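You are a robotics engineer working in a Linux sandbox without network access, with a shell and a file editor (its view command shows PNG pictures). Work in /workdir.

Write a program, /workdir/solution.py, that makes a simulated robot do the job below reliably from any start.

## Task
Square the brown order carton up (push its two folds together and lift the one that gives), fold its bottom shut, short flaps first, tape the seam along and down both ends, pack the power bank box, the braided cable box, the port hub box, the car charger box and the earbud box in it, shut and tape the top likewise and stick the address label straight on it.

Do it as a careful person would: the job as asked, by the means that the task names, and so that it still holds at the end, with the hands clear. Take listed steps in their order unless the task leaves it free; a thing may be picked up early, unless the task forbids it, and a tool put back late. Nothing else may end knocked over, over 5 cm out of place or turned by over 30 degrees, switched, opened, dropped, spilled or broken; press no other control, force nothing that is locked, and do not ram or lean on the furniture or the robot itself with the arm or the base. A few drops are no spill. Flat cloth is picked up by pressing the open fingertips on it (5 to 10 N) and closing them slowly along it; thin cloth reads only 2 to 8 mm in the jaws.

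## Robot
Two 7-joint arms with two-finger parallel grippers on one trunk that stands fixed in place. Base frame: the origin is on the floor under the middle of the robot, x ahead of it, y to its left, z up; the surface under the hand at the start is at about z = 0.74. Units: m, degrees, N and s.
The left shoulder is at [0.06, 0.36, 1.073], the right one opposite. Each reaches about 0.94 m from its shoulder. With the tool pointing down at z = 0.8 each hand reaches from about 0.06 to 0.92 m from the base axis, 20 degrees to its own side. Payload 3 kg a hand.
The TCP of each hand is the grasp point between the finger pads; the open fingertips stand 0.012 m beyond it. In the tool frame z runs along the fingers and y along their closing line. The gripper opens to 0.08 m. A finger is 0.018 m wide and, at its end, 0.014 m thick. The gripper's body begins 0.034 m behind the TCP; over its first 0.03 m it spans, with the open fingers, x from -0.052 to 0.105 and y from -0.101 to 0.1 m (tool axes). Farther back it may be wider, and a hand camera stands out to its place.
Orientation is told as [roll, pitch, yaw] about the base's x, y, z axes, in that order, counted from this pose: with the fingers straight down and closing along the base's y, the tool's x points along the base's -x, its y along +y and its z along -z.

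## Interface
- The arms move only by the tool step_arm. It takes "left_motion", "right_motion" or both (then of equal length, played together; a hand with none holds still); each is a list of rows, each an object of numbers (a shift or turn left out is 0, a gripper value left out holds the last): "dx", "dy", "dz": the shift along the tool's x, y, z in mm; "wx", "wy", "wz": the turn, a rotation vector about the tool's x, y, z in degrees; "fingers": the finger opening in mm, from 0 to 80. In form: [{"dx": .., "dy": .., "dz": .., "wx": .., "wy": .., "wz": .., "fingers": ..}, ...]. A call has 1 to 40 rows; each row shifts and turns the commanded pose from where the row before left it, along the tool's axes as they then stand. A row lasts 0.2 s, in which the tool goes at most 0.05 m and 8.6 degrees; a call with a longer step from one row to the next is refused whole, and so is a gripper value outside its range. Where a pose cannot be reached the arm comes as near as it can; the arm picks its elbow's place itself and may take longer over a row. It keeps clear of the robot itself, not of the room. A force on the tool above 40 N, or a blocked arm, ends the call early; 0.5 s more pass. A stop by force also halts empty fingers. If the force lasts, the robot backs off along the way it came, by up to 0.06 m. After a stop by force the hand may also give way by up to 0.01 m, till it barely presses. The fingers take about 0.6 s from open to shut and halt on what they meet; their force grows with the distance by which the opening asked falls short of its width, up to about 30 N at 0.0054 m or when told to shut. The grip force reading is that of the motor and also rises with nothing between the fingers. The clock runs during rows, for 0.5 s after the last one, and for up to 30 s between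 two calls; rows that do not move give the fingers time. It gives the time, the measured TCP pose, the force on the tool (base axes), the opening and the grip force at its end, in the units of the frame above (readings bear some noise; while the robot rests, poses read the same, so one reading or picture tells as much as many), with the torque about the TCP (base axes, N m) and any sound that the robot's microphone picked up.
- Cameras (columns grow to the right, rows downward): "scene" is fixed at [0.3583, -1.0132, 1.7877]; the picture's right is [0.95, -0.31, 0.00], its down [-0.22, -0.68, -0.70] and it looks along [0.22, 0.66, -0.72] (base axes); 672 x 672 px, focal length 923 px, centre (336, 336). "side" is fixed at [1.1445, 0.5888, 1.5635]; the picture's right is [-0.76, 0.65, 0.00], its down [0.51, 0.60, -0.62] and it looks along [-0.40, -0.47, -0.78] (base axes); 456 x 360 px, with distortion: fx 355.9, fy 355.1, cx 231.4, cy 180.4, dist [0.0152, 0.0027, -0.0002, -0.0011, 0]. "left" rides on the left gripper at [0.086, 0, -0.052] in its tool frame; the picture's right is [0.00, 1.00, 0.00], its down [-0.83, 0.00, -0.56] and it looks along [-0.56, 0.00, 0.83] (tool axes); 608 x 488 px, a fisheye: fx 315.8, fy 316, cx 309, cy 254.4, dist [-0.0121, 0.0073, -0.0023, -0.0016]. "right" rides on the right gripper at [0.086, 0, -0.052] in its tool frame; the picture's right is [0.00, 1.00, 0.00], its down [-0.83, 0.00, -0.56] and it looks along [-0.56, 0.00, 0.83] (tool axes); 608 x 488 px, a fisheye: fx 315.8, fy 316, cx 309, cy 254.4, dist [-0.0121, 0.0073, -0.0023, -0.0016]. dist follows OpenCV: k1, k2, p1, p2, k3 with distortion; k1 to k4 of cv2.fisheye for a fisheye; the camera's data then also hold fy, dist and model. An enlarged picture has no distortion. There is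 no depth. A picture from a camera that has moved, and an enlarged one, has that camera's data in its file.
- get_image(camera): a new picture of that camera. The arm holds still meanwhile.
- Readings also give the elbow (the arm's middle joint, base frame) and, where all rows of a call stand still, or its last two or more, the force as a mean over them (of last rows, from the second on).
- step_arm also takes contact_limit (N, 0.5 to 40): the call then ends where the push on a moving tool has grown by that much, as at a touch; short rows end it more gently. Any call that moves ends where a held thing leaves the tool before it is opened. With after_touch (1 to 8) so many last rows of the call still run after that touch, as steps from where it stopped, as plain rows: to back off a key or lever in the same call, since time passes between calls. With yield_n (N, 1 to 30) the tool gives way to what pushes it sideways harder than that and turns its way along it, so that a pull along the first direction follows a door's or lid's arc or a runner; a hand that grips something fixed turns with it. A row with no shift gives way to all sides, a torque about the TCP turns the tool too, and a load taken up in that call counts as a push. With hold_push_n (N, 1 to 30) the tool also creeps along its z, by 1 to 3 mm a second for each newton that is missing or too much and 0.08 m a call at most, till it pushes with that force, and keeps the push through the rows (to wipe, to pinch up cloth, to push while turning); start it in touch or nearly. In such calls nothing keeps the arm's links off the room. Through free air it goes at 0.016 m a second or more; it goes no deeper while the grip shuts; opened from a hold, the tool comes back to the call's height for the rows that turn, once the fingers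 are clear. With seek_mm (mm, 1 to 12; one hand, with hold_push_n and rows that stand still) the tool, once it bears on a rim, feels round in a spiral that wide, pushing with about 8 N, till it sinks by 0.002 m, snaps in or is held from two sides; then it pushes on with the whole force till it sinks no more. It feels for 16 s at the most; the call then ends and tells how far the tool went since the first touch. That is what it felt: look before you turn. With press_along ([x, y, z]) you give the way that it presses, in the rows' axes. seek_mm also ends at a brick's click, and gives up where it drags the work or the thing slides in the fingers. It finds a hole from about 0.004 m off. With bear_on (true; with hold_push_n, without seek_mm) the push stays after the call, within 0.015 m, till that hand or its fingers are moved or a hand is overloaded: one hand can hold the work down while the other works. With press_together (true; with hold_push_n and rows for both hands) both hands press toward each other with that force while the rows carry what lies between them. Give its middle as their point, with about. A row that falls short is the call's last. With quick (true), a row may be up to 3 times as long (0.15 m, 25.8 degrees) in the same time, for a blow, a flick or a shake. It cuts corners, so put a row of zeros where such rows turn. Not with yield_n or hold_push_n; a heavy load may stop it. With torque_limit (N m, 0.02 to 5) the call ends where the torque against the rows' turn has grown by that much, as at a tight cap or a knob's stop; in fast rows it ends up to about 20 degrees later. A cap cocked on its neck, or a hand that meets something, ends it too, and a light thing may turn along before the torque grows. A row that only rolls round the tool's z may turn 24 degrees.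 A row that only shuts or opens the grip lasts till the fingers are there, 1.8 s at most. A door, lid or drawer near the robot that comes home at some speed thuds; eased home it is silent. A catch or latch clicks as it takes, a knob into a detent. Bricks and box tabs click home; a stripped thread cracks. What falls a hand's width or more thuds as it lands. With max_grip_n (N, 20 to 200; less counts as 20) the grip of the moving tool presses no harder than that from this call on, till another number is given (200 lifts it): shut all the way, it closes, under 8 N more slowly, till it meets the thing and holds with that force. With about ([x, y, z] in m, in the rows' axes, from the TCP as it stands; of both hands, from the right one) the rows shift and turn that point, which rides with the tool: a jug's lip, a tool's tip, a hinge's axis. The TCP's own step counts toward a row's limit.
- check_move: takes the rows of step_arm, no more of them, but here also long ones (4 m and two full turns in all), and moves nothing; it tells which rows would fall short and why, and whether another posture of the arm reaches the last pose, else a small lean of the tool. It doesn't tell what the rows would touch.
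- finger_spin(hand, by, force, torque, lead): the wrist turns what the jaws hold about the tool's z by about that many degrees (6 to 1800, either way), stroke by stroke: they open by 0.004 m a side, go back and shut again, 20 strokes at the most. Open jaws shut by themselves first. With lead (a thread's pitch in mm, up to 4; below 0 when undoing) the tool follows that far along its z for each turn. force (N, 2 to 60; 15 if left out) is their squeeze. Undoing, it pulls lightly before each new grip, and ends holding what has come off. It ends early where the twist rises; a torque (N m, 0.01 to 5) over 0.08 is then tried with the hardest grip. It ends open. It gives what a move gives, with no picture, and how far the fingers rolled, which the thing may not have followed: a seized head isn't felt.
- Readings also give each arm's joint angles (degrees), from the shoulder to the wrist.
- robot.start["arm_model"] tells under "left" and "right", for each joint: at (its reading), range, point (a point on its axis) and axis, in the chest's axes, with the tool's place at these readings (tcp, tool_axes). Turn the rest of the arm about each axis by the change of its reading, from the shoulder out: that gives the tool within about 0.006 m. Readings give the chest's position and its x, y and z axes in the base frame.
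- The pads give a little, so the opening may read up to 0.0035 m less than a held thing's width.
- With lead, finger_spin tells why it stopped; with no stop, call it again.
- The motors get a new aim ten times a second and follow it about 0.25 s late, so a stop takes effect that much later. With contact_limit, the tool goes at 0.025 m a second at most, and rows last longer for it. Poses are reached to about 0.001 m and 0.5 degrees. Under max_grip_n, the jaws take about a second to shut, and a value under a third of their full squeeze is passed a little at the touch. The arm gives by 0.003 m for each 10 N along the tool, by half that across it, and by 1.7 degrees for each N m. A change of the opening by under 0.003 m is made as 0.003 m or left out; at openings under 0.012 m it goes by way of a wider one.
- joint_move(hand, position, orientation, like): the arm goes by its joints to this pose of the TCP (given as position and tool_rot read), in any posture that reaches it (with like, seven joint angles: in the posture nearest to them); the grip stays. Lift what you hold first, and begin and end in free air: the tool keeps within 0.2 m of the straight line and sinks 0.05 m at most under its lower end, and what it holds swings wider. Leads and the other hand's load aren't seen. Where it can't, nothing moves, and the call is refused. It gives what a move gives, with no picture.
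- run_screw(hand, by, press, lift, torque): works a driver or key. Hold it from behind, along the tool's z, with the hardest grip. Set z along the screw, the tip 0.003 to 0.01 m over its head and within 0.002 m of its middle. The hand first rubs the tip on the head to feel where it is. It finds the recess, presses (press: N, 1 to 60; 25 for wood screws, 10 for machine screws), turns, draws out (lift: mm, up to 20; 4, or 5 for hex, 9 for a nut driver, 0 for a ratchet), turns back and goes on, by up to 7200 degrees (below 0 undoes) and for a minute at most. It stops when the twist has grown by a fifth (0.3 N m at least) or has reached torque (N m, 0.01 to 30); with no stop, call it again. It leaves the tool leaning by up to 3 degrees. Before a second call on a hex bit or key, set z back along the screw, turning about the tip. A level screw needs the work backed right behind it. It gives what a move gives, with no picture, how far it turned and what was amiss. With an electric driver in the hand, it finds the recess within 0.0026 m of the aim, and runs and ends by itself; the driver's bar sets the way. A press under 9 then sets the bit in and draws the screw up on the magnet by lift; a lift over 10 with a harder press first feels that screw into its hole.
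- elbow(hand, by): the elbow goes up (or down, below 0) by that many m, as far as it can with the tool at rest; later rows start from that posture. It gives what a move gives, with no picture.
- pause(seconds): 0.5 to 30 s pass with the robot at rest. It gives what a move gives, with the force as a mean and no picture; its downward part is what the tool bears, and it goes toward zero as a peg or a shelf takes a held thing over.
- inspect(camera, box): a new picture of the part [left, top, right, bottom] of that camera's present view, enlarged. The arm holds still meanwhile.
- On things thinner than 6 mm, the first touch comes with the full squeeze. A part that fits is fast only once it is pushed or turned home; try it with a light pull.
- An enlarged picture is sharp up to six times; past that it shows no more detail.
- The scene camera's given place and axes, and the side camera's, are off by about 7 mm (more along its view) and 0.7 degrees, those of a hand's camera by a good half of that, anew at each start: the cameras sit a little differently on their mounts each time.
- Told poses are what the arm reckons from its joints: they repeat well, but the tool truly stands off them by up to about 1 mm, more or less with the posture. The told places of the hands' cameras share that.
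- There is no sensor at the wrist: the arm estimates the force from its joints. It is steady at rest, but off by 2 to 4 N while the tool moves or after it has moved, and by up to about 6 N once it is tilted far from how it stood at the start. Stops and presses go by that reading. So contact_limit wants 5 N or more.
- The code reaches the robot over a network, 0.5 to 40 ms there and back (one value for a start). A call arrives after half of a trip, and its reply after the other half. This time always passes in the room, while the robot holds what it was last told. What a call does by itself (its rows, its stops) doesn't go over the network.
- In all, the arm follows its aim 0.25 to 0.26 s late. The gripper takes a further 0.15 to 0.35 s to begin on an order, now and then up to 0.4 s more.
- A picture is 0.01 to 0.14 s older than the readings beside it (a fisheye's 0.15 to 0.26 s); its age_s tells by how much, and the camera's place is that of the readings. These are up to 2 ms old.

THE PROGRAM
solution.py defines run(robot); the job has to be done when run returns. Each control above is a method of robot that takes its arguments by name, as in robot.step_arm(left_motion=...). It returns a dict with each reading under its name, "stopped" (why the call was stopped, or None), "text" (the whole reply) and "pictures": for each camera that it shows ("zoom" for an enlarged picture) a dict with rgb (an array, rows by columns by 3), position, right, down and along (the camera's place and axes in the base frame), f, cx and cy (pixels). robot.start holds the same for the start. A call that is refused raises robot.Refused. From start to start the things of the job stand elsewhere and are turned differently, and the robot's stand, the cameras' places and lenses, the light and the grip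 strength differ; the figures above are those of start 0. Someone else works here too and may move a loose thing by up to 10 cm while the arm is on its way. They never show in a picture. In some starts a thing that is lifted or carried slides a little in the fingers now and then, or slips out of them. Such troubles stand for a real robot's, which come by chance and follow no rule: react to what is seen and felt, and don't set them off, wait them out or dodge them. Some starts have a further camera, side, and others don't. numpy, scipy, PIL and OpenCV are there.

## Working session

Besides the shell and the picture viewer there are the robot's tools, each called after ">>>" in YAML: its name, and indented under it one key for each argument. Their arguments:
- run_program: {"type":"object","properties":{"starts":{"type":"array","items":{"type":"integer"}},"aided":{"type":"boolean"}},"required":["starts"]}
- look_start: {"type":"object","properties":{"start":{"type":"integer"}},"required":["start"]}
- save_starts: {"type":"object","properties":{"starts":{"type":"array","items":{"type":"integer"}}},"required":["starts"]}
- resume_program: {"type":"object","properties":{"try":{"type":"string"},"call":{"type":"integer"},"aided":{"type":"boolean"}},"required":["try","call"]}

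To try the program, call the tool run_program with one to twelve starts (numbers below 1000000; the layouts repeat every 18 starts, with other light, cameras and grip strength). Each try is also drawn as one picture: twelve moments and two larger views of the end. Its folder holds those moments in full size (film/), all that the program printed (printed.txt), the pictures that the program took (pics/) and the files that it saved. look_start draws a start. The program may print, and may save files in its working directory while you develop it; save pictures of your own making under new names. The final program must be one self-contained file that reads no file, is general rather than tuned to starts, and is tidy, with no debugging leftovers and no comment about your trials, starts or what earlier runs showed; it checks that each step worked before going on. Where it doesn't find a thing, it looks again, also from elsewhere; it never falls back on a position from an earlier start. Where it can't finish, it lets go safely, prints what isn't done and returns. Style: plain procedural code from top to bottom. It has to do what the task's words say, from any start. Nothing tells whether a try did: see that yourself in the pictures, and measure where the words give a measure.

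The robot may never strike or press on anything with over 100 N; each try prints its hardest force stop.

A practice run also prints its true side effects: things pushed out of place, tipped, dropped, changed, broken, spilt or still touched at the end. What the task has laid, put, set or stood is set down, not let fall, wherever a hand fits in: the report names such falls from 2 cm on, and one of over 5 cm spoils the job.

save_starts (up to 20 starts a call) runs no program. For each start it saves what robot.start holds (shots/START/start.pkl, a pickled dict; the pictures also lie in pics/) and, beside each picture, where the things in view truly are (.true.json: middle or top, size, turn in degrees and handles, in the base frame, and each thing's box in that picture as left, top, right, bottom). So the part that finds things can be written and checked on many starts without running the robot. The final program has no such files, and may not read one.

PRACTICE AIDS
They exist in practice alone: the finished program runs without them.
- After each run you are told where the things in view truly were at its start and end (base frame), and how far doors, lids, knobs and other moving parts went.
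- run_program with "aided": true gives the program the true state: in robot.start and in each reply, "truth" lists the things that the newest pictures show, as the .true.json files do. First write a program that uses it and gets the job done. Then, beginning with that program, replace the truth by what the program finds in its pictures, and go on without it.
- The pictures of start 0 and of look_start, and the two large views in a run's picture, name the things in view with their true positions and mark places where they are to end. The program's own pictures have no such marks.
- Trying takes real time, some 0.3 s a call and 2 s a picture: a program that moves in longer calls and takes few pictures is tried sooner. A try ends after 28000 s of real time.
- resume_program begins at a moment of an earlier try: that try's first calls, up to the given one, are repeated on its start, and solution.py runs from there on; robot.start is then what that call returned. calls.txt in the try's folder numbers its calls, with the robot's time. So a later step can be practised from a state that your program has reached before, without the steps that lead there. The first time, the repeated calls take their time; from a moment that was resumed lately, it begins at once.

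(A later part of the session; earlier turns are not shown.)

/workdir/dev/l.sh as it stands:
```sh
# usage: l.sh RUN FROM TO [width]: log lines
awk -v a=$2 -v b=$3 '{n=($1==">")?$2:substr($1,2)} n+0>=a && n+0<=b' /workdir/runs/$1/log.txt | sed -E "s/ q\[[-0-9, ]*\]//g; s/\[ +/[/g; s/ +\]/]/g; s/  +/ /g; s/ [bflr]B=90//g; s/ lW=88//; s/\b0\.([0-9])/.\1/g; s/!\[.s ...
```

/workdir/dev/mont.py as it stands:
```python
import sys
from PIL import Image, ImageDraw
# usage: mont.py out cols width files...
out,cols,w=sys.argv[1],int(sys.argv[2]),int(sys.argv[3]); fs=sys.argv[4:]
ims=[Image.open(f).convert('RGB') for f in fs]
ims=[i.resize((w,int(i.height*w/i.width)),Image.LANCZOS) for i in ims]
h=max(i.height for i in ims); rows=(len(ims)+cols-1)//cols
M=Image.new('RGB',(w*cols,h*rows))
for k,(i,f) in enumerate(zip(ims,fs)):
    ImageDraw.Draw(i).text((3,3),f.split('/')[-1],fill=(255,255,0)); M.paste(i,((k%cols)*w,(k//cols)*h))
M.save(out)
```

```bash
cd /workdir; sh dev/l.sh 092_start1 388 412 170; echo; sh dev/l.sh 092_start6 385 411 170; echo; sh dev/l.sh 092_start7 358 372 170; echo; sh dev/l.sh 092_start10 392 402 330
```

```text
#388 see_packed:1322 t681 L(-0,0,0)w79.9 [.647 .026 1.029] bT=-38 fT=-38 lT=-14 rT=-39
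#389 look:255 t682 bT=-38 fT=-38 lT=-14 rT=-39
> 390 inside {'bank': [-99, -11, 18, 1, 0], 'cable': [103, -8, 13, 1, 0], 'hub': [21, 7, 13, -1, 4]}
> 390 found .0194
#391 push_box:1297 t684 L(-2,-0,-1)w0.0 [.617 .04 .836] bT=-38 fT=-38 rT=-39
#392 push_box:1298 t686 L(-2,-1,-0)w0.0 [.617 .04 .776] fT=-38
#393 push_box:1299 t688 L(-1,1,-0)w0.0 [.658 .044 .776] fT=-38
#394 push_box:1300 t689 L(-1,1,0)w0.0 [.658 .044 .776] fT=-38
#395 push_box:1301 t690 fT=-38
#396 push_box:1302 t693 L(-2,0,-1)w0.0 [.645 .043 .991] bT=-38 fT=-38 lT=-14 rT=-39
#397 go_home:221 t696 L(-2,-2,1)w79.9 [.618 .278 1.159] R(-2,1,0)w79.5 [.62 -.281 1.159] bT=-38 fT=-38 lT=-14 rT=-39
#398 look:255 t697 bT=-38 fT=-38 lT=-14 rT=-39
> 400 see [.645 .046 5.026] err [.8 -.1 0.] 92 [-14. -37. -41. -41.] .96 bT=-38 fT=-38 lT=-14 rT=-39
#401 see_packed:1322 t700 L(-2,0,-2)w79.9 [.647 .027 1.03] bT=-38 fT=-38 lT=-14 rT=-39
#402 look:255 t701 bT=-38 fT=-38 lT=-14 rT=-39
> 403 inside {'bank': [-99, -12, 18, 1, 0], 'cable': [104, -9, 13, 1, 0], 'hub': [52, 7, 14, 1, 0]}
> 403 found .0506
#404 go_home:221 t704 L(0,-1,1)w79.9 [.619 .279 1.159] bT=-38 fT=-38 lT=-14 rT=-39
#405 search:426 t706 L(-3,-3,-1)w79.9 [.718 .36 1.081] bT=-38 fT=-38 lT=-14 rT=-39
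#406 look:255 t707 bT=-38 fT=-38 lT=-14 rT=-39
> 407 charger [.604 .367 -11.264] err [.5 -1.5 .7] [.93]
#408 close_in:440 t710 L(-1,-1,1)w79.9 [.593 .369 .881] bT=-38 fT=-38 lT=-14 rT=-39
#409 look:255 t711 bT=-38 fT=-38 lT=-14 rT=-39
> 410 charger [.603 .37 -11.868] err [-.5 .5 .1] [.94]
#411 take_box:1256 t713 L(-3,-1,-1)w62.9 [.601 .369 .816] bT=-38 fT=-38
#412 take_box:1258 t715 L(-1,-2,1)w63.3 [.603 .369 .79] bT=-38 fT=-38 !['row 8 (left hand): changed by as much as was asked']
> 412 FAILED the fingers landed on something

> 386 see [.655 .023 1.069] err [-.5 -.4 .1] 92 [-15. -36. -43. -38.] .98 bT=-37 fT=-38 lT=-14 rT=-40
#387 see_packed:1322 t698 L(0,1,0)w79.9 [.657 .005 1.031] bT=-37 fT=-38 lT=-14 rT=-40
#388 look:255 t699 bT=-37 fT=-38 lT=-14 rT=-40
> 389 inside {'bank': [-96, -12, 18, 1, 0], 'cable': [104, -15, 13, 1, 0], 'hub': [20, -1, 13, -1, 4]}
> 389 found .0185
#390 push_box:1297 t701 L(1,1,2)w0.0 [.626 .02 .838] bT=-37 fT=-38 rT=-40
#391 push_box:1298 t703 L(1,1,2)w0.0 [.625 .019 .776] fT=-38
#392 push_box:1299 t705 L(-0,1,1)w0.0 [.667 .02 .776] fT=-38
#393 push_box:1300 t706 L(0,1,1)w0.0 [.667 .02 .776] fT=-38
#394 push_box:1301 t707 fT=-38
#395 push_box:1302 t710 L(2,2,0)w0.0 [.656 .021 .99] bT=-37 fT=-38 lT=-14 rT=-40
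#396 go_home:221 t713 L(-1,1,0)w79.9 [.621 .282 1.159] R(-0,-2,-1)w79.7 [.621 -.28 1.162] bT=-37 fT=-38 lT=-14 rT=-40
#397 look:255 t714 bT=-37 fT=-38 lT=-14 rT=-40
> 399 see [.655 .023 1.151] err [-.2 -.3 .2] 92 [-15. -37. -43. -38.] .99 bT=-37 fT=-38 lT=-14 rT=-40
#400 see_packed:1322 t716 L(-1,-1,1)w79.9 [.657 .003 1.03] bT=-37 fT=-38 lT=-14 rT=-40
#401 look:255 t717 bT=-37 fT=-38 lT=-14 rT=-40
> 402 inside {'bank': [-96, -12, 18, 1, 0], 'cable': [104, -16, 13, 1, 0], 'hub': [52, 0, 14, 0, 0]}
> 402 found .0506
#403 go_home:221 t719 L(-2,0,0)w79.9 [.622 .283 1.159] bT=-37 fT=-38 lT=-14 rT=-40
#404 search:426 t722 L(-0,-1,-1)w79.9 [.72 .362 1.078] bT=-37 fT=-38 lT=-14 rT=-40
#405 look:255 t723 bT=-37 fT=-38 lT=-14 rT=-40
> 406 charger [.667 .348 -5.038] err [-.3 -2.7 1.] [.98]
#407 close_in:440 t726 L(0,0,1)w79.9 [.656 .35 .878] bT=-37 fT=-38 lT=-14
#408 look:255 t727 bT=-37 fT=-38 lT=-14
> 409 charger [.666 .35 -6.033] err [-1.1 -.8 -0.] [.93]
#410 take_box:1256 t728 L(-1,1,0)w62.9 [.665 .35 .813] bT=-37 fT=-38 lT=-14
#411 take_box:1258 t730 L(-1,0,0)w63.2 [.666 .35 .791] bT=-37 fT=-38 !['row 7 (left hand): changed by as much as was asked']
> 411 FAILED the fingers landed on something

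#358 press:189 t630 R(-0,-1,-1)w0.0 [.797 -.303 .786] bT=-39 fT=-38
#359 press:189 t631 R(-0,-2,-1)w0.0 [.797 -.303 .784] bT=-39 fT=-38
#360 press:189 t632 R(-0,-2,-1)w0.0 [.797 -.303 .782] bT=-39 fT=-38
#361 press:189 t632 R(-0,-1,-1)w0.0 [.797 -.303 .78] bT=-39 fT=-38
#362 press:189 t633 R(-1,-1,-0)w0.0 [.797 -.303 .778] bT=-39 fT=-38
#363 press:189 t634 R(-1,-0,-0)w0.0 [.797 -.303 .776] bT=-39 fT=-38
#364 press:189 t635 R(-0,-1,-0)w0.0 [.797 -.303 .774] bT=-39 fT=-38
#365 press:189 t635 R(0,-2,-0)w0.0 [.797 -.303 .771] bT=-39 fT=-38
#366 press:189 t636 R(0,-2,0)w0.0 [.797 -.303 .77] bT=-39 fT=-38
#367 press:189 t637 R(-0,-1,0)w0.0 [.797 -.303 .768] bT=-39 fT=-38
#368 press:189 t638 R(0,-1,1)w0.0 [.797 -.303 .767] bT=-39 fT=-38
#369 press:189 t638 R(-0,-1,1)w0.0 [.797 -.303 .766] bT=-39 fT=-38
#370 press:189 t639 R(-0,-1,0)w0.0 [.797 -.304 .765] bT=-39 fT=-38
> 370 FAILED the right hand met nothing where it should press
#371 back_off:236 t640 L(-0,1,2)w80.0 [.623 .281 1.16] R(-0,-1,-1)w13.9 [.797 -.303 .765] bT=-39 fT=-38
#372 back_off:242 t641 L(-1,0,1)w80.0 [.623 .281 1.2] fT=-38 lT=-15

#392 look:255 t698 bT=-38 fT=-39 lT=-14 rT=-39
> 393 inside {'bank': [-98, -11, 18, 2, 0], 'cable': [104, -10, 13, -1, 0]}
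> 393 found .1032
#394 go_home:221 t700 L(0,-2,2)w79.9 [.619 .282 1.16] bT=-38 fT=-39 lT=-14 rT=-39
#395 search:426 t702 R(-2,-0,0)w79.9 [.72 -.36 1.08] bT=-38 fT=-39 lT=-14 rT=-39
#396 look:255 t703 bT=-38 fT=-39 lT=-14 rT=-39
> 397 hub [.881 -.162 -6.436] err [-1.5 -2.3 .6] [.47, .5, 1.0, .66]
#398 drag_box:1230 t705 R(-2,-0,1)w0.0 [.759 -.162 .99] bT=-38 fT=-39 lT=-14 rT=-39
#399 drag:588 t707 R(-1,0,2)w0.0 [.888 -.162 .857] bT=-38 fT=-39 lT=-14
#400 drag:590 t710 R(-0,-2,2)w0.0 [.888 -.162 .796] bT=-38 fT=-72 lT=-14 !['the right forearm leant on something, up to 6 N']
#401 press:189 t711 R(-0,-1,1)w0.0 [.892 -.16 .797] bT=-38 fT=-69 lT=-14 !['the right forearm leant on something, up to 40 N', 'hardest press of base, trunk or arm so far: 39 N', 'row 1 (right hand): the arm was blocked (forearm on something outside)']
> 401 FAILED a move fell short (stopped in row 1 (right hand): the arm was blocked (forearm on something outside); the commanded pose is now th
#402 back_off:236 t712 L(0,-2,2)w79.9 [.619 .281 1.16] R(-1,-1,1)w14.0 [.892 -.162 .797] bT=-38 fT=-67 lT=-14 !['hardest press of base, trunk or arm so far: 39 N']
```

```bash
cd /workdir; sh dev/l.sh 092_start4 518 552 150; echo; sh dev/l.sh 092_start10 330 340 150
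```

```text
#518 grip:655 t922 L(-1,0,16)w78.8 R(1,2,0)w22.0 [.653 -.47 .776] bT=90 fT=90 rT=90
#519 look:255 t922 L(-1,0,16)w78.8 bT=90 fT=90 rT=90
> 520 handle [3.71 .114] [.85, .85] 24 ([.642, -.433, .769], 0)
#521 take_gun:951 t925 L(-2,-1,16)w78.8 R(-3,1,-6)w21.9 [.66 -.422 .874] bT=90 fT=90 rT=90
#522 take_gun:952 t927 L(-2,-1,16)w78.8 R(-3,1,-7)w21.9 [.66 -.422 .974] bT=90 fT=90 rT=90
#523 fetch_gun:994 t934 L(-0,-0,16)w79.0 R(2,2,-4)w21.9 [.68 -.28 1.139] bT=90 fT=90 rT=90
#524 look:255 t935 L(-1,0,16)w79.0 bT=90 fT=90 rT=90
> 525 handle [5.462 -.586] [.84, .84] 24 ([.718, -.288, 1.129], 79)
> 525 slid .0018 -.7005
#526 tape_seam:1096 t938 L(-3,-2,16)w79.0 R(1,3,-4)w21.9 [.889 -.179 1.032] bT=90 fT=90 rT=90
#527 roll:1020 t940 L(-2,0,16)w79.0 R(2,3,-4)w21.9 [.911 -.191 .923] bT=90 fT=90 rT=90
#528 roll:1020 t942 L(-2,1,17)w79.0 R(8,-1,-3)w25.5 [.9 -.187 .926] bT=90 fT=90 rT=90 !['heard: rip, snap, rip']
#529 roll:1020 t944 L(-2,1,17)w79.1 R(8,-0,-4)w26.3 [.9 -.187 .943] bT=90 fT=90 rT=90 !['heard: rip']
#530 roll:1020 t947 L(-1,0,16)w79.1 R(2,4,-3)w22.0 [.898 -.184 .985] bT=90 fT=90 rT=90 !['heard: rip']
#531 roll:1020 t949 L(-2,1,17)w79.1 R(2,3,-3)w22.0 [.898 -.184 .985] bT=90 fT=90 rT=90
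#532 roll:1020 t955 L(-1,0,16)w79.1 R(2,3,-3)w22.0 [.82 -.139 1.055] bT=90 fT=90 rT=90
#533 press:189 t955 L(-2,0,17)w79.1 R(2,3,-3)w22.0 [.821 -.14 1.052] bT=90 fT=90 rT=90
#534 press:189 t956 L(-2,0,17)w79.1 R(1,3,-3)w22.0 [.821 -.14 1.049] bT=90 fT=90 rT=90
#535 press:189 t957 L(-1,0,16)w79.1 R(2,3,-2)w22.0 [.821 -.139 1.045] bT=90 fT=90 rT=90
#536 press:189 t957 L(-1,0,16)w79.1 R(2,3,-2)w22.0 [.821 -.14 1.044] bT=90 fT=90 rT=90
#537 press:189 t958 L(-1,0,16)w79.1 R(2,3,-2)w22.0 [.821 -.14 1.041] bT=90 fT=90 rT=90
#538 press:189 t959 L(-2,0,17)w79.1 R(3,3,-2)w22.0 [.821 -.139 1.039] bT=90 fT=90 rT=90
#539 press:189 t960 L(-1,0,16)w79.1 R(2,3,-2)w22.0 [.821 -.14 1.037] bT=90 fT=90 rT=90
#540 press:189 t960 L(-1,0,16)w79.1 R(2,3,-2)w22.0 [.821 -.14 1.035] bT=90 fT=90 rT=90
#541 press:189 t961 L(-1,1,16)w79.2 R(2,3,3)w22.0 [.821 -.139 1.034] bT=90 fT=90 rT=90 !['heard: rip']
#542 press:189 t962 L(-1,0,16)w79.2 R(3,2,5)w21.9 [.821 -.139 1.034] bT=90 fT=90 rT=90
#543 roll:1020 t964 L(-0,-0,15)w79.2 R(3,2,8)w21.9 [.773 -.113 1.034] bT=90 fT=90 rT=90
#544 tape_top:1054 t967 L(1,-0,1)w80.0 [.685 .044 .863] R(2,3,8)w21.9 bT=90 fT=90 lT=90 rT=90
#545 press:189 t969 L(1,-0,0)w80.0 [.685 .043 .86] R(3,3,8)w21.9 bT=90 fT=90 lT=90 rT=90
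#546 press:189 t969 L(-1,0,5)w79.8 [.685 .043 .86] R(2,3,8)w21.9 bT=90 fT=90 lT=90 rT=90
#547 press:189 t970 L(-2,2,10)w79.8 [.685 .043 .859] R(3,3,8)w21.9 bT=90 fT=90 lT=90 rT=90
#548 press:189 t971 L(-5,3,16)w79.8 [.685 .043 .859] R(3,3,8)w21.9 bT=90 fT=90 lT=90 rT=90
#549 press:189 t972 L(-5,3,18)w79.8 [.685 .043 .859] R(3,3,8)w21.9 bT=90 fT=90 lT=90 rT=90
#550 roll:1020 t979 L(-5,3,18)w79.8 R(2,1,6)w22.0 [.537 .023 1.039] bT=90 fT=90 lT=90 rT=90 !['heard: snap']
> 550 FAILED the tape did not run along the seam
#551 roll:1020 t980 L(-5,3,18)w79.8 R(3,3,-4)w21.9 [.522 .031 1.087] bT=90 fT=90 lT=90 rT=90
#552 leave_carton:1085 t985 L(0,-0,1)w80.0 [.55 .361 1.099] bT=90 fT=90 lT=90 rT=90

#330 go_home:221 t601 L(-1,-2,2)w79.9 [.62 .28 1.159] bT=-38 fT=-39 lT=-14 rT=-39
#331 search:426 t603 L(-0,-1,1)w79.9 [.719 .361 1.079] bT=-38 fT=-39 lT=-14 rT=-39
#332 look:255 t604 bT=-38 fT=-39 lT=-14 rT=-39
> 333 cable [.864 .366 4.558] err [-.8 -1.8 -.4] [1.0, .37, .32]
#334 close_in:440 t607 L(-1,0,2)w79.9 [.854 .366 .872] bT=-38 fT=-39 lT=-14
#335 look:255 t608 bT=-38 fT=-39 lT=-14
> 336 cable [.865 .367 5.201] err [-.3 -.8 .2] [.93, .4, .48]
#337 take_box:1256 t609 L(1,-0,2)w68.0 [.865 .367 .808] bT=-38 fT=-39 lT=-14
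#338 take_box:1258 t612 L(1,0,3)w68.0 [.865 .367 .758] bT=-38 fT=-39 lT=-14
#339 grip:655 t613 L(1,0,3)w0.0 [.865 .367 .758] bT=-38 fT=-39 lT=-14
> 339 FAILED the fingers missed the braided cable box
#340 back_off:236 t614 L(1,0,3)w14.0 [.865 .367 .758] R(-2,-2,0)w79.9 [.62 -.281 1.161] bT=-38 fT=-39 lT=-14
```

```bash
cd /workdir; sh dev/l.sh 092_start4 620 652 120 | grep -v press; echo; sh dev/l.sh 092_start3 563 580 120; echo;  sh dev/l.sh 092_start1 413 440 120 | grep '^>'; sh dev/l.sh 092_start6 412 440 120 | grep '^>'; sh dev/l.sh 092_start10 340 365 120 | grep '^>'; sh dev/l.sh 092_start4 480 600 120 | grep '^>'
```

```text
#620 roll:1020 t1090 L(0,2,10)w80.0 R(3,2,4)w21.9 [.773 -.112 1.035] bT=90 fT=90 rT=90 !['heard: rip']
#621 tape_top:1054 t1093 L(1,1,1)w80.0 [.686 .044 .867] R(2,4,4)w21.9 bT=90 fT=90 lT=90 rT=90
#629 roll:1020 t1106 L(-7,2,19)w79.8 R(3,2,3)w21.9 [.535 .024 1.04] bT=90 fT=90 lT=90 rT=90 !['heard: rip, rip, rip, rip
#630 roll:1020 t1114 L(-7,2,18)w79.8 R(2,3,-3)w21.9 [.4 .101 .937] bT=90 fT=90 lT=90 rT=90
#631 roll:1020 t1117 L(-6,2,18)w79.8 R(3,2,-3)w21.9 [.385 .11 .895] bT=90 fT=90 lT=90 rT=90
#635 roll:1020 t1121 L(-2,-1,18)w79.8 R(-3,6,-3)w22.0 [.389 .107 .872] bT=90 fT=90 lT=90 rT=90 !['heard: rip']
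#636 roll:1020 t1123 L(-1,-1,17)w79.8 R(-5,6,-2)w22.0 [.389 .107 .855] bT=90 fT=90 lT=90 rT=90 !['heard: rip']
#637 roll:1020 t1126 L(-2,-1,17)w79.8 R(1,3,-3)w22.0 [.431 .083 .934] bT=90 fT=90 lT=90 rT=90
#649 roll:1020 t1135 L(-2,-1,18)w79.8 R(-1,5,-4)w23.5 [.455 .068 .94] bT=90 fT=90 lT=90 rT=90
#650 roll:1020 t1136 L(-1,-1,17)w79.8 R(-3,4,-3)w23.5 [.461 .065 .945] bT=90 fT=90 lT=90 rT=90 !['heard: snap']
#651 roll:1020 t1138 L(-1,-1,17)w79.8 R(3,2,-2)w23.5 [.422 .088 .93] bT=90 fT=90 lT=90 rT=90
#652 roll:1020 t1140 L(-1,-0,17)w79.8 R(2,2,-3)w23.5 [.424 .086 1.061] bT=90 fT=90 lT=90 rT=90

#563 roll:1020 t1010 L(1,1,18)w79.8 R(2,-1,8)w21.9 [.774 -.115 1.033] bT=90 fT=90 rT=90 !['heard: rip']
#564 tape_top:1054 t1014 L(1,0,-3)w80.0 [.686 .039 .863] R(0,0,6)w21.9 bT=90 fT=90 lT=90 rT=90
#565 press:189 t1014 L(1,0,-2)w79.8 [.685 .039 .861] R(0,0,7)w21.9 bT=90 fT=90 lT=90 rT=90
#566 press:189 t1015 L(-1,0,2)w79.8 [.685 .039 .861] R(2,-1,6)w21.9 bT=90 fT=90 lT=90 rT=90
#567 press:189 t1016 L(-3,1,9)w79.8 [.685 .039 .86] R(2,-1,6)w21.9 bT=90 fT=90 lT=90 rT=90
#568 press:189 t1017 L(-5,2,13)w79.8 [.685 .039 .86] R(2,-1,6)w21.9 bT=90 fT=90 lT=90 rT=90
#569 press:189 t1017 L(-6,2,15)w79.8 [.685 .039 .86] R(2,-1,6)w21.9 bT=90 fT=90 lT=90 rT=90
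#570 roll:1020 t1025 L(-5,2,15)w79.8 R(1,0,7)w21.9 [.54 .023 1.038] bT=90 fT=90 lT=90 rT=90 !['heard: rip, rip, rip, rip
#571 roll:1020 t1034 L(-5,1,15)w79.8 R(-2,3,-5)w21.9 [.403 .101 .927] bT=90 fT=90 lT=90 rT=90
#572 roll:1020 t1036 L(-4,1,15)w79.8 R(-2,1,-4)w21.9 [.391 .108 .893] bT=90 fT=90 lT=90 rT=90 !['heard: rip']
#573 press:189 t1036 L(-3,1,15)w79.8 R(-5,3,-2)w21.9 [.392 .108 .892] bT=90 fT=90 lT=90 rT=90
#574 press:189 t1037 L(-3,0,15)w79.8 R(-5,3,-2)w21.9 [.392 .108 .893] bT=90 fT=90 lT=90 rT=90
#575 press:189 t1038 L(-2,0,14)w79.8 R(-6,5,-3)w21.9 [.392 .108 .892] bT=90 fT=90 lT=90 rT=90
#576 press:189 t1038 L(-0,-1,14)w79.8 R(-8,6,-2)w21.9 [.393 .107 .892] bT=90 fT=90 lT=90 rT=90
#577 roll:1020 t1041 L(3,-3,13)w79.8 R(-8,4,-2)w21.9 [.395 .108 .872] bT=90 fT=90 lT=90 rT=90 !['heard: rip']
#578 roll:1020 t1042 L(4,-2,14)w79.8 R(-9,6,-1)w21.9 [.396 .108 .855] bT=90 fT=90 lT=90 rT=90 !['heard: rip']
#579 roll:1020 t1045 L(2,-2,14)w79.8 R(0,1,-4)w21.9 [.437 .084 .931] bT=90 fT=90 lT=90 rT=90
#580 press:189 t1046 L(2,-2,14)w79.8 R(-0,2,-4)w21.9 [.439 .082 .931] bT=90 fT=90 lT=90 rT=90

> 424 see [.645 .046 5.027] err [.7 -.3 0.] 92 [-14. -38. -42. -41.] .97 bT=-38 fT=-38 lT=-14 rT=-39
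> 427 inside {'bank': [-99, -12, 18, 1, 0], 'cable': [104, -8, 13, 1, 0], 'hub': [52, 7, 14, 1, 0]}
> 427 found None
> 430 charger [.587 .301 -23.181] err [.1 -1.5 .8] [1.0]
> 433 charger [.586 .303 -23.529] err [-1.1 .5 .5] [.88]
> 440 see [.645 .045 5.65] err [1.1 -1. .7] 91 [-14. -37. -41. -41.] .99 bT=-38 fT=-38 lT=-14 rT=-39
> 421 see [.655 .023 1.072] err [-.4 -.2 .1] 92 [-15. -37. -43. -38.] .98 bT=-37 fT=-38 lT=-14 rT=-40
> 424 inside {'bank': [-96, -12, 18, 1, 0], 'cable': [104, -16, 13, 1, 0], 'hub': [52, 0, 14, 0, 0]}
> 424 found None
> 427 charger [.668 .347 -5.213] err [1.1 -3.8 .8] [1.0]
> 430 charger [.666 .35 -5.885] err [-1.3 -1. .1] [.96]
> 437 see [.656 .021 1.613] err [.1 -1.6 .6] 91 [-14. -37. -43. -40.] .99 bT=-37 fT=-38 lT=-14 rT=-40
> 440 gap -.0019
> 351 see [.652 .021 .789] err [-1. -.5 -.2] 92 [-15. -37. -42. -42.] .94 bT=-38 fT=-39 lT=-14 rT=-39
> 354 inside {'bank': [-99, -11, 18, 2, 0]}
> 354 found None
> 357 cable [.874 .452 6.193] err [-.8 -1.1 .2] [.98, .36, .54]
> 360 cable [.875 .452 6.472] err [-.2 -.8 .5] [.95, .37, .52]
> 492 see [.67 -.042 -29.74] err [-2. 1.2 -.7] 92 [87. 53. 90. 50.] .93 bT=51 fT=53 lT=89 rT=89
> 506 label [.883 -.407 8.615] err [-3.2 2.2 -.4] [1.0, .38, .38, .55]
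> 509 gun [.653 -.475 81.248] err [-2.2 5.7 .2] [.9, .67, .41, .48]
> 512 gun [.654 -.476 81.362] err [-1.1 4.7 .4] [.98, .55, .55, .48]
> 515 gun [.652 -.477 81.149] err [-2.6 3.2 .1] [.96, .65, .46, .55]
> 520 handle [3.71 .114] [.85, .85] 24 ([.642, -.433, .769], 0)
> 525 handle [5.462 -.586] [.84, .84] 24 ([.718, -.288, 1.129], 79)
> 525 slid .0018 -.7005
> 550 FAILED the tape did not run along the seam
> 562 gun [.65 -.471 80.877] err [-3. 3.5 -.1] [.89, .55, .45, .71]
> 573 see [.671 -.043 -29.638] err [-1.3 1.6 -.6] 92 [85. 91. 87. 86.] .92 bT=90 fT=90 lT=90 rT=90
> 584 label [.883 -.407 8.623] err [-3.5 2. -.4] [1.0, .44, .41, .38]
> 587 gun [.65 -.469 80.795] err [-2.9 5.4 -.2] [.94, .48, .66, .42]
> 590 gun [.651 -.47 81.017] err [-1.7 4.6 0.] [1.0, .54, .48, .54]
> 593 gun [.65 -.471 80.888] err [-3. 3.5 -.1] [.96, .54, .46, .46]
> 598 handle [3.155 -.086] [.86, .86] 24 ([.64, -.428, .769], 0)
```

```bash
cd /workdir; ls runs/092_start4/ runs/092_start4/pics | head -20; ls runs/092_start4/pics | tail -40 | tr '\n' ' '
```

```text
runs/092_start4/:
calls.txt
ck.pkl
film
film.png
log.txt
pics
printed.txt
solution.py

runs/092_start4/pics:
000_left.json
000_left.png
000_right.json
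000_right.png
000_scene.json
000_scene.png
000_side.json
000_side.png
003_left.json
612_right.json 612_right.png 622_left.json 622_left.png 623_right.json 623_right.png 634_right.json 634_right.png 637_right.json 637_right.png 640_right.json 640_right.png 643_right.json 643_right.png 648_right.json 648_right.png 654_right.json 654_right.png 715_right.json 715_right.png 720_left.json 720_left.png 721_right.json 721_right.png 723_left.json 723_left.png 724_right.json 724_right.png 727_right.json 727_right.png 730_right.json 730_right.png 738_right.json 738_right.png 747_right.json 747_right.png 771_right.json 771_right.png 775_scene.json 775_scene.png 
```

View /workdir/runs/092_start4/film.png

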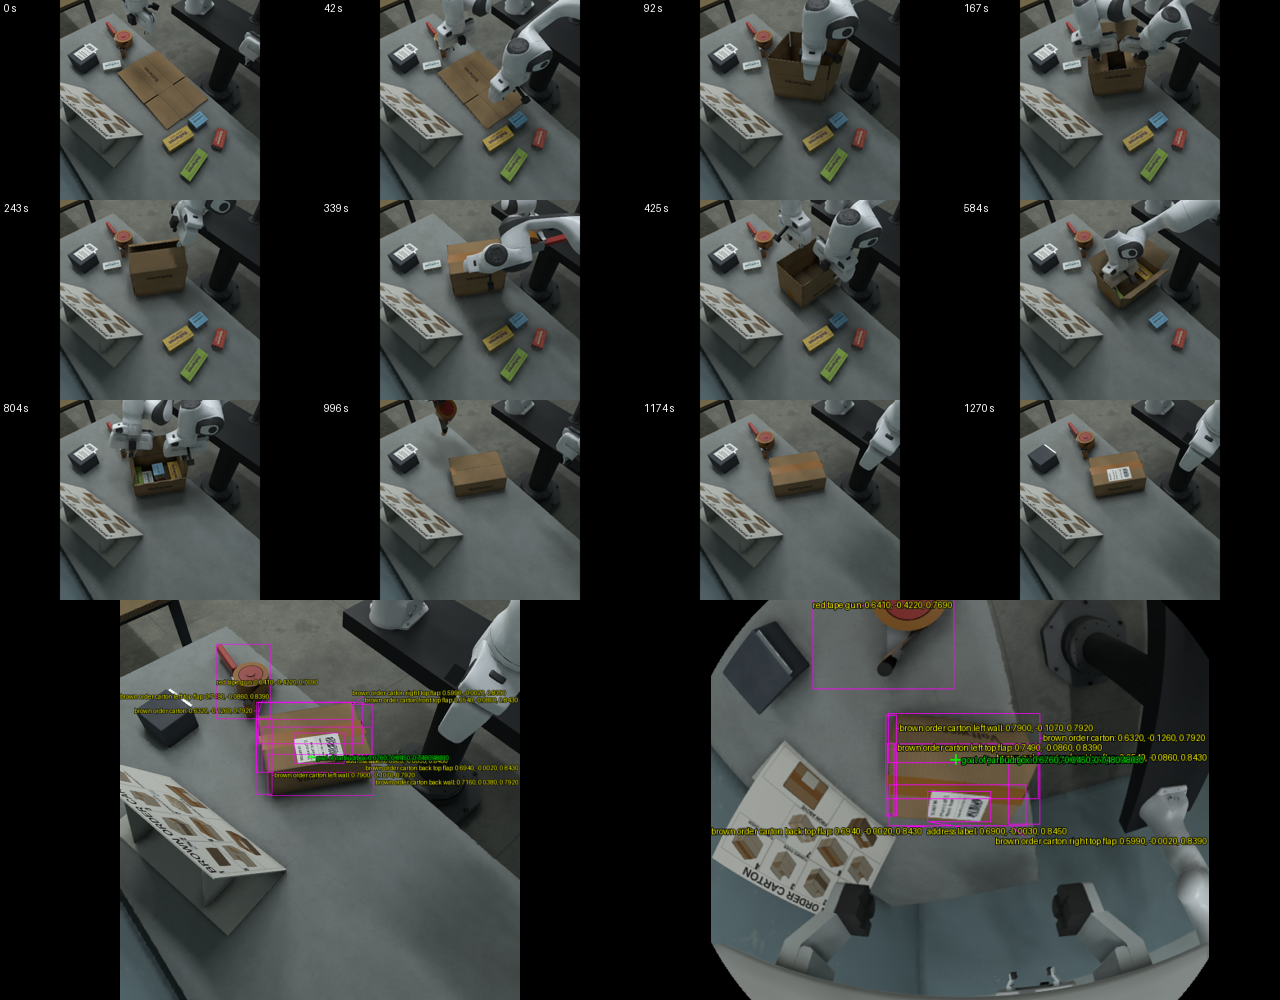

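```bash
cd /workdir; grep -E '^> [0-9]+ (earbud|bank|charger)' runs/092_start6/log.txt | cut -c1-110; sh dev/l.sh 092_start6 428 434 120; ls runs/092_start6/pics | grep -E '^(4[4-9]|50)[0-9]_.*png' | tr '\n' ' '; grep -n "" runs/092_start6/calls.txt | sed -n 405,414p | cut -c1-200; cat dev/vt.py | head -60
```

```text
> 264 bank [  0.859   0.283 -10.11 ] err [-0.1 -0.7 -0.1] [1.0, 0.43, 0.6, 0.34]
> 267 bank [ 0.858  0.283 -9.255] err [-0.9 -0.8  0.7] [1.0, 0.41, 0.31, 0.41]
> 406 charger [ 0.667  0.348 -5.038] err [-0.3 -2.7  1. ] [0.98]
> 409 charger [ 0.666  0.35  -6.033] err [-1.1 -0.8 -0. ] [0.93]
> 427 charger [ 0.668  0.347 -5.213] err [ 1.1 -3.8  0.8] [1.0]
> 430 charger [ 0.666  0.35  -5.885] err [-1.3 -1.   0.1] [0.96]
> 455 earbud [0.635 0.266 5.222] err [-0.9 -2.3 -0.8] [0.99]
> 474 earbud [0.635 0.287 5.24 ] err [-0.7 -3.1 -0.8] [0.97]
> 477 earbud [0.635 0.289 6.624] err [-1.  -0.7  0.6] [0.94]
#428 close_in:440 t753 L(-1,0,1)w79.9 [.655 .348 .881] bT=-37 fT=-38 lT=-14
#429 look:255 t754 bT=-37 fT=-38 lT=-14
> 430 charger [.666 .35 -5.885] err [-1.3 -1. .1] [.96]
#431 take_box:1256 t755 L(-0,1,-1)w62.9 [.664 .351 .815] bT=-37 fT=-38 lT=-14
#432 take_box:1258 t758 L(-2,0,1)w62.9 [.666 .35 .764] bT=-37 fT=-38
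#433 grip:655 t760 L(-1,0,0)w43.5 [.666 .35 .764] bT=-37 fT=-38
#434 take_box:1262 t762 L(-1,2,-0)w43.5 [.666 .399 .989] bT=-37 fT=-38 lT=-14 rT=-40
442_left.png 443_right.png 446_left.png 451_left.png 454_left.png 465_left.png 466_right.png 469_left.png 472_left.png 475_left.png 483_right.png 492_left.png 493_right.png 496_left.png 501_left.png 405:405 722.6 s pause
406:406 722.6 s get_image
407:407 725.6 s step_arm
408:408 726.6 s pause
409:409 726.6 s get_image
410:410 728.1 s step_arm
411:411 730.0 s step_arm
412:412 731.7 s step_arm
413:413 732.6 s step_arm
414:414 735.5 s step_arm
import sys; sys.path.insert(0,'/workdir/dev')
exec(open('/workdir/src/a_motion.py').read()+open('/workdir/src/b_vision.py').read())
from shots import *; import cam
np.set_printoptions(precision=4,suppress=True,linewidth=200)
def zero(): state['mount']={h:np.zeros(6) for h in HANDS}; state['grey']={h:np.zeros(3) for h in HANDS}
def draw(view,faces,im=None,col=(0,255,0)):
    im=view['rgb'][:,:,::-1].copy() if im is None else im
    for f,r in zip(faces,outline(faces,10)):
        ring=project(view,np.concatenate([f[:,None],r],1)).reshape(-1,2)
        cv2.polylines(im,[np.int32(ring*16)],True,col,1,cv2.LINE_AA,4)
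    return im
import glob
def views_of(run,pat='*'):
    o=[]
    for f in sorted(glob.glob(f'/workdir/runs/{run}/pics/{pat}.png')):
        h=f[:-4].split('_')[-1]
        if h in HANDS and '/000_' not in f:
            c=cam.load(f); c={k:(np.array(v) if isinstance(v,list) else v) for k,v in c.items()}; c['file']=f; o.append((h,c))
    return o
def truth_of(s):
    T={}
    for k in(s%18,s%18+18,s%18+36):
        if k<38: T.update(shot(k)[1])
    return T
SZ={'power bank box':'yellow','braided cable box':'green','car charger box':'red','earbud box':'blue'}
def tpose(t): return np.array([*t['centre'][:2],t['yaw']])
```

```bash
cd /workdir; python3 dev/mont.py v/a.png 2 608 runs/092_start6/pics/454_left.png runs/092_start6/pics/475_left.png; ls runs/092_start6/pics/ | grep -E '^4(5|7)'
```

```text
451_left.json
451_left.png
454_left.json
454_left.png
472_left.json
472_left.png
475_left.json
475_left.png
```

View /workdir/v/a.png

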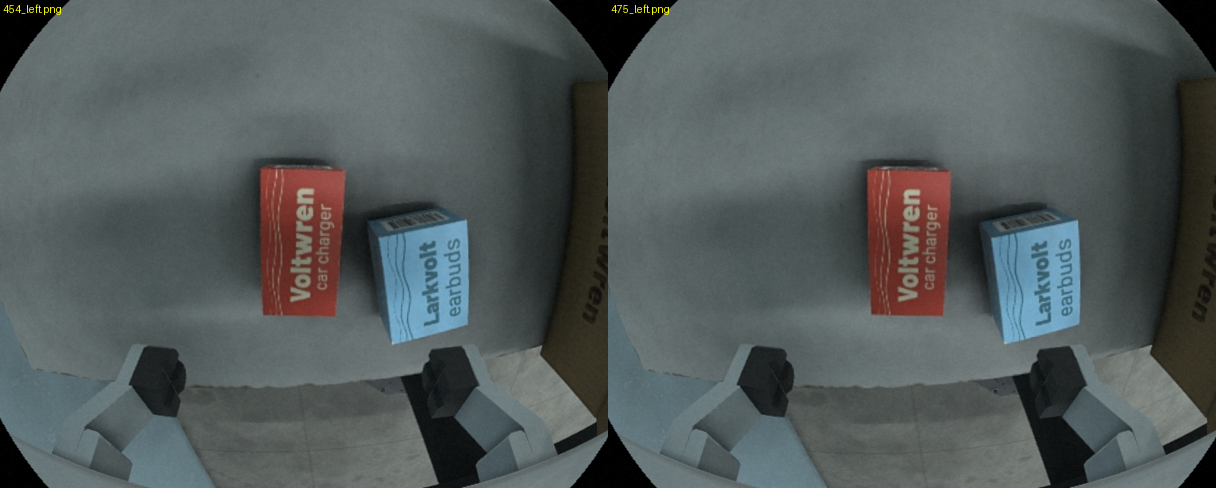

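```bash
cd /workdir; grep -H "left the tool" runs/*/log.txt | grep -v FAILED | sed -E "s/ q\[[-0-9, ]*\]//g; s/\[ +/[/g; s/ +\]/]/g; s/  +/ /g; s/runs\///; s/\/log.txt//" | cut -c1-175; echo; for s in 0 10; do for d in runs/*_start$s; do echo -n "$(basename $d):$(wc -l < $d/calls.txt) "; done; echo; done | cut -c1-900
```

```text
046_start11:#53 tape_seam:370 t181 L(-1,3,8)w80 R(-0,0,-0)w0 [0.881 -0.169 1.047] bB=84 fB=84 lB=90 lW=88 rB=90 I=[0.668, -0.034, 0.926] y-30.0 ['stopped in row 36 (right hand
084_start0:#31 main:1390 t48 R(2,-1,1)w0.0 [0.641 -0.45 0.828] !['stopped in row 1 (right hand): the held thing left the tool; the commanded pose is now the measured one']
085_start0:#392 take_box:1195 t673 L(1,1,-2)w0.0 [0.639 0.396 0.856] bB=90 bT=-37 fT=-30 lB=90 rB=90 rT=-39 !['stops so far: 2, the hardest at 42 N', 'stopped in row 5 (left h
085_start10:#139 take_gun:913 t270 L(-1,1,8)w79.8 R(1,0,-2)w0.0 [0.639 -0.499 0.866] bB=86 fB=86 lB=90 lW=88 rB=90 !['stopped in row 10 (right hand): the held thing left the t
087_start0:#349 take_box:1207 t667 R(1,1,-1)w0.0 [0.78 -0.245 0.963] bT=-37 fB=90 fT=-30 lT=-15 lW=88 !['heard: thud', 'row 11 (right hand): the held thing left the tool']
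092_start0:#403 lay_box:1277 t724 L(-1,0,0)w0.0 [0.638 0.323 0.99] bB=90 bT=-38 fT=-37 lT=-13 lW=88 rT=-40 !['heard: thud', 'row 5 (left hand): the held thing left the tool']
092_start10:#255 take_box:1262 t490 L(1,-2,2)w0.0 [0.815 0.294 0.854] bB=90 bT=-38 fT=-39 lB=90 lT=-14 lW=88 !['row 5 (left hand): the held thing left the tool']

056_start0:2 082_start0:31 083_start0:99 084_start0:32 085_start0:520 087_start0:490 090_start0:526 092_start0:540 
082_start10:31 083_start10:171 085_start10:228 087_start10:446 090_start10:400 092_start10:743 
```

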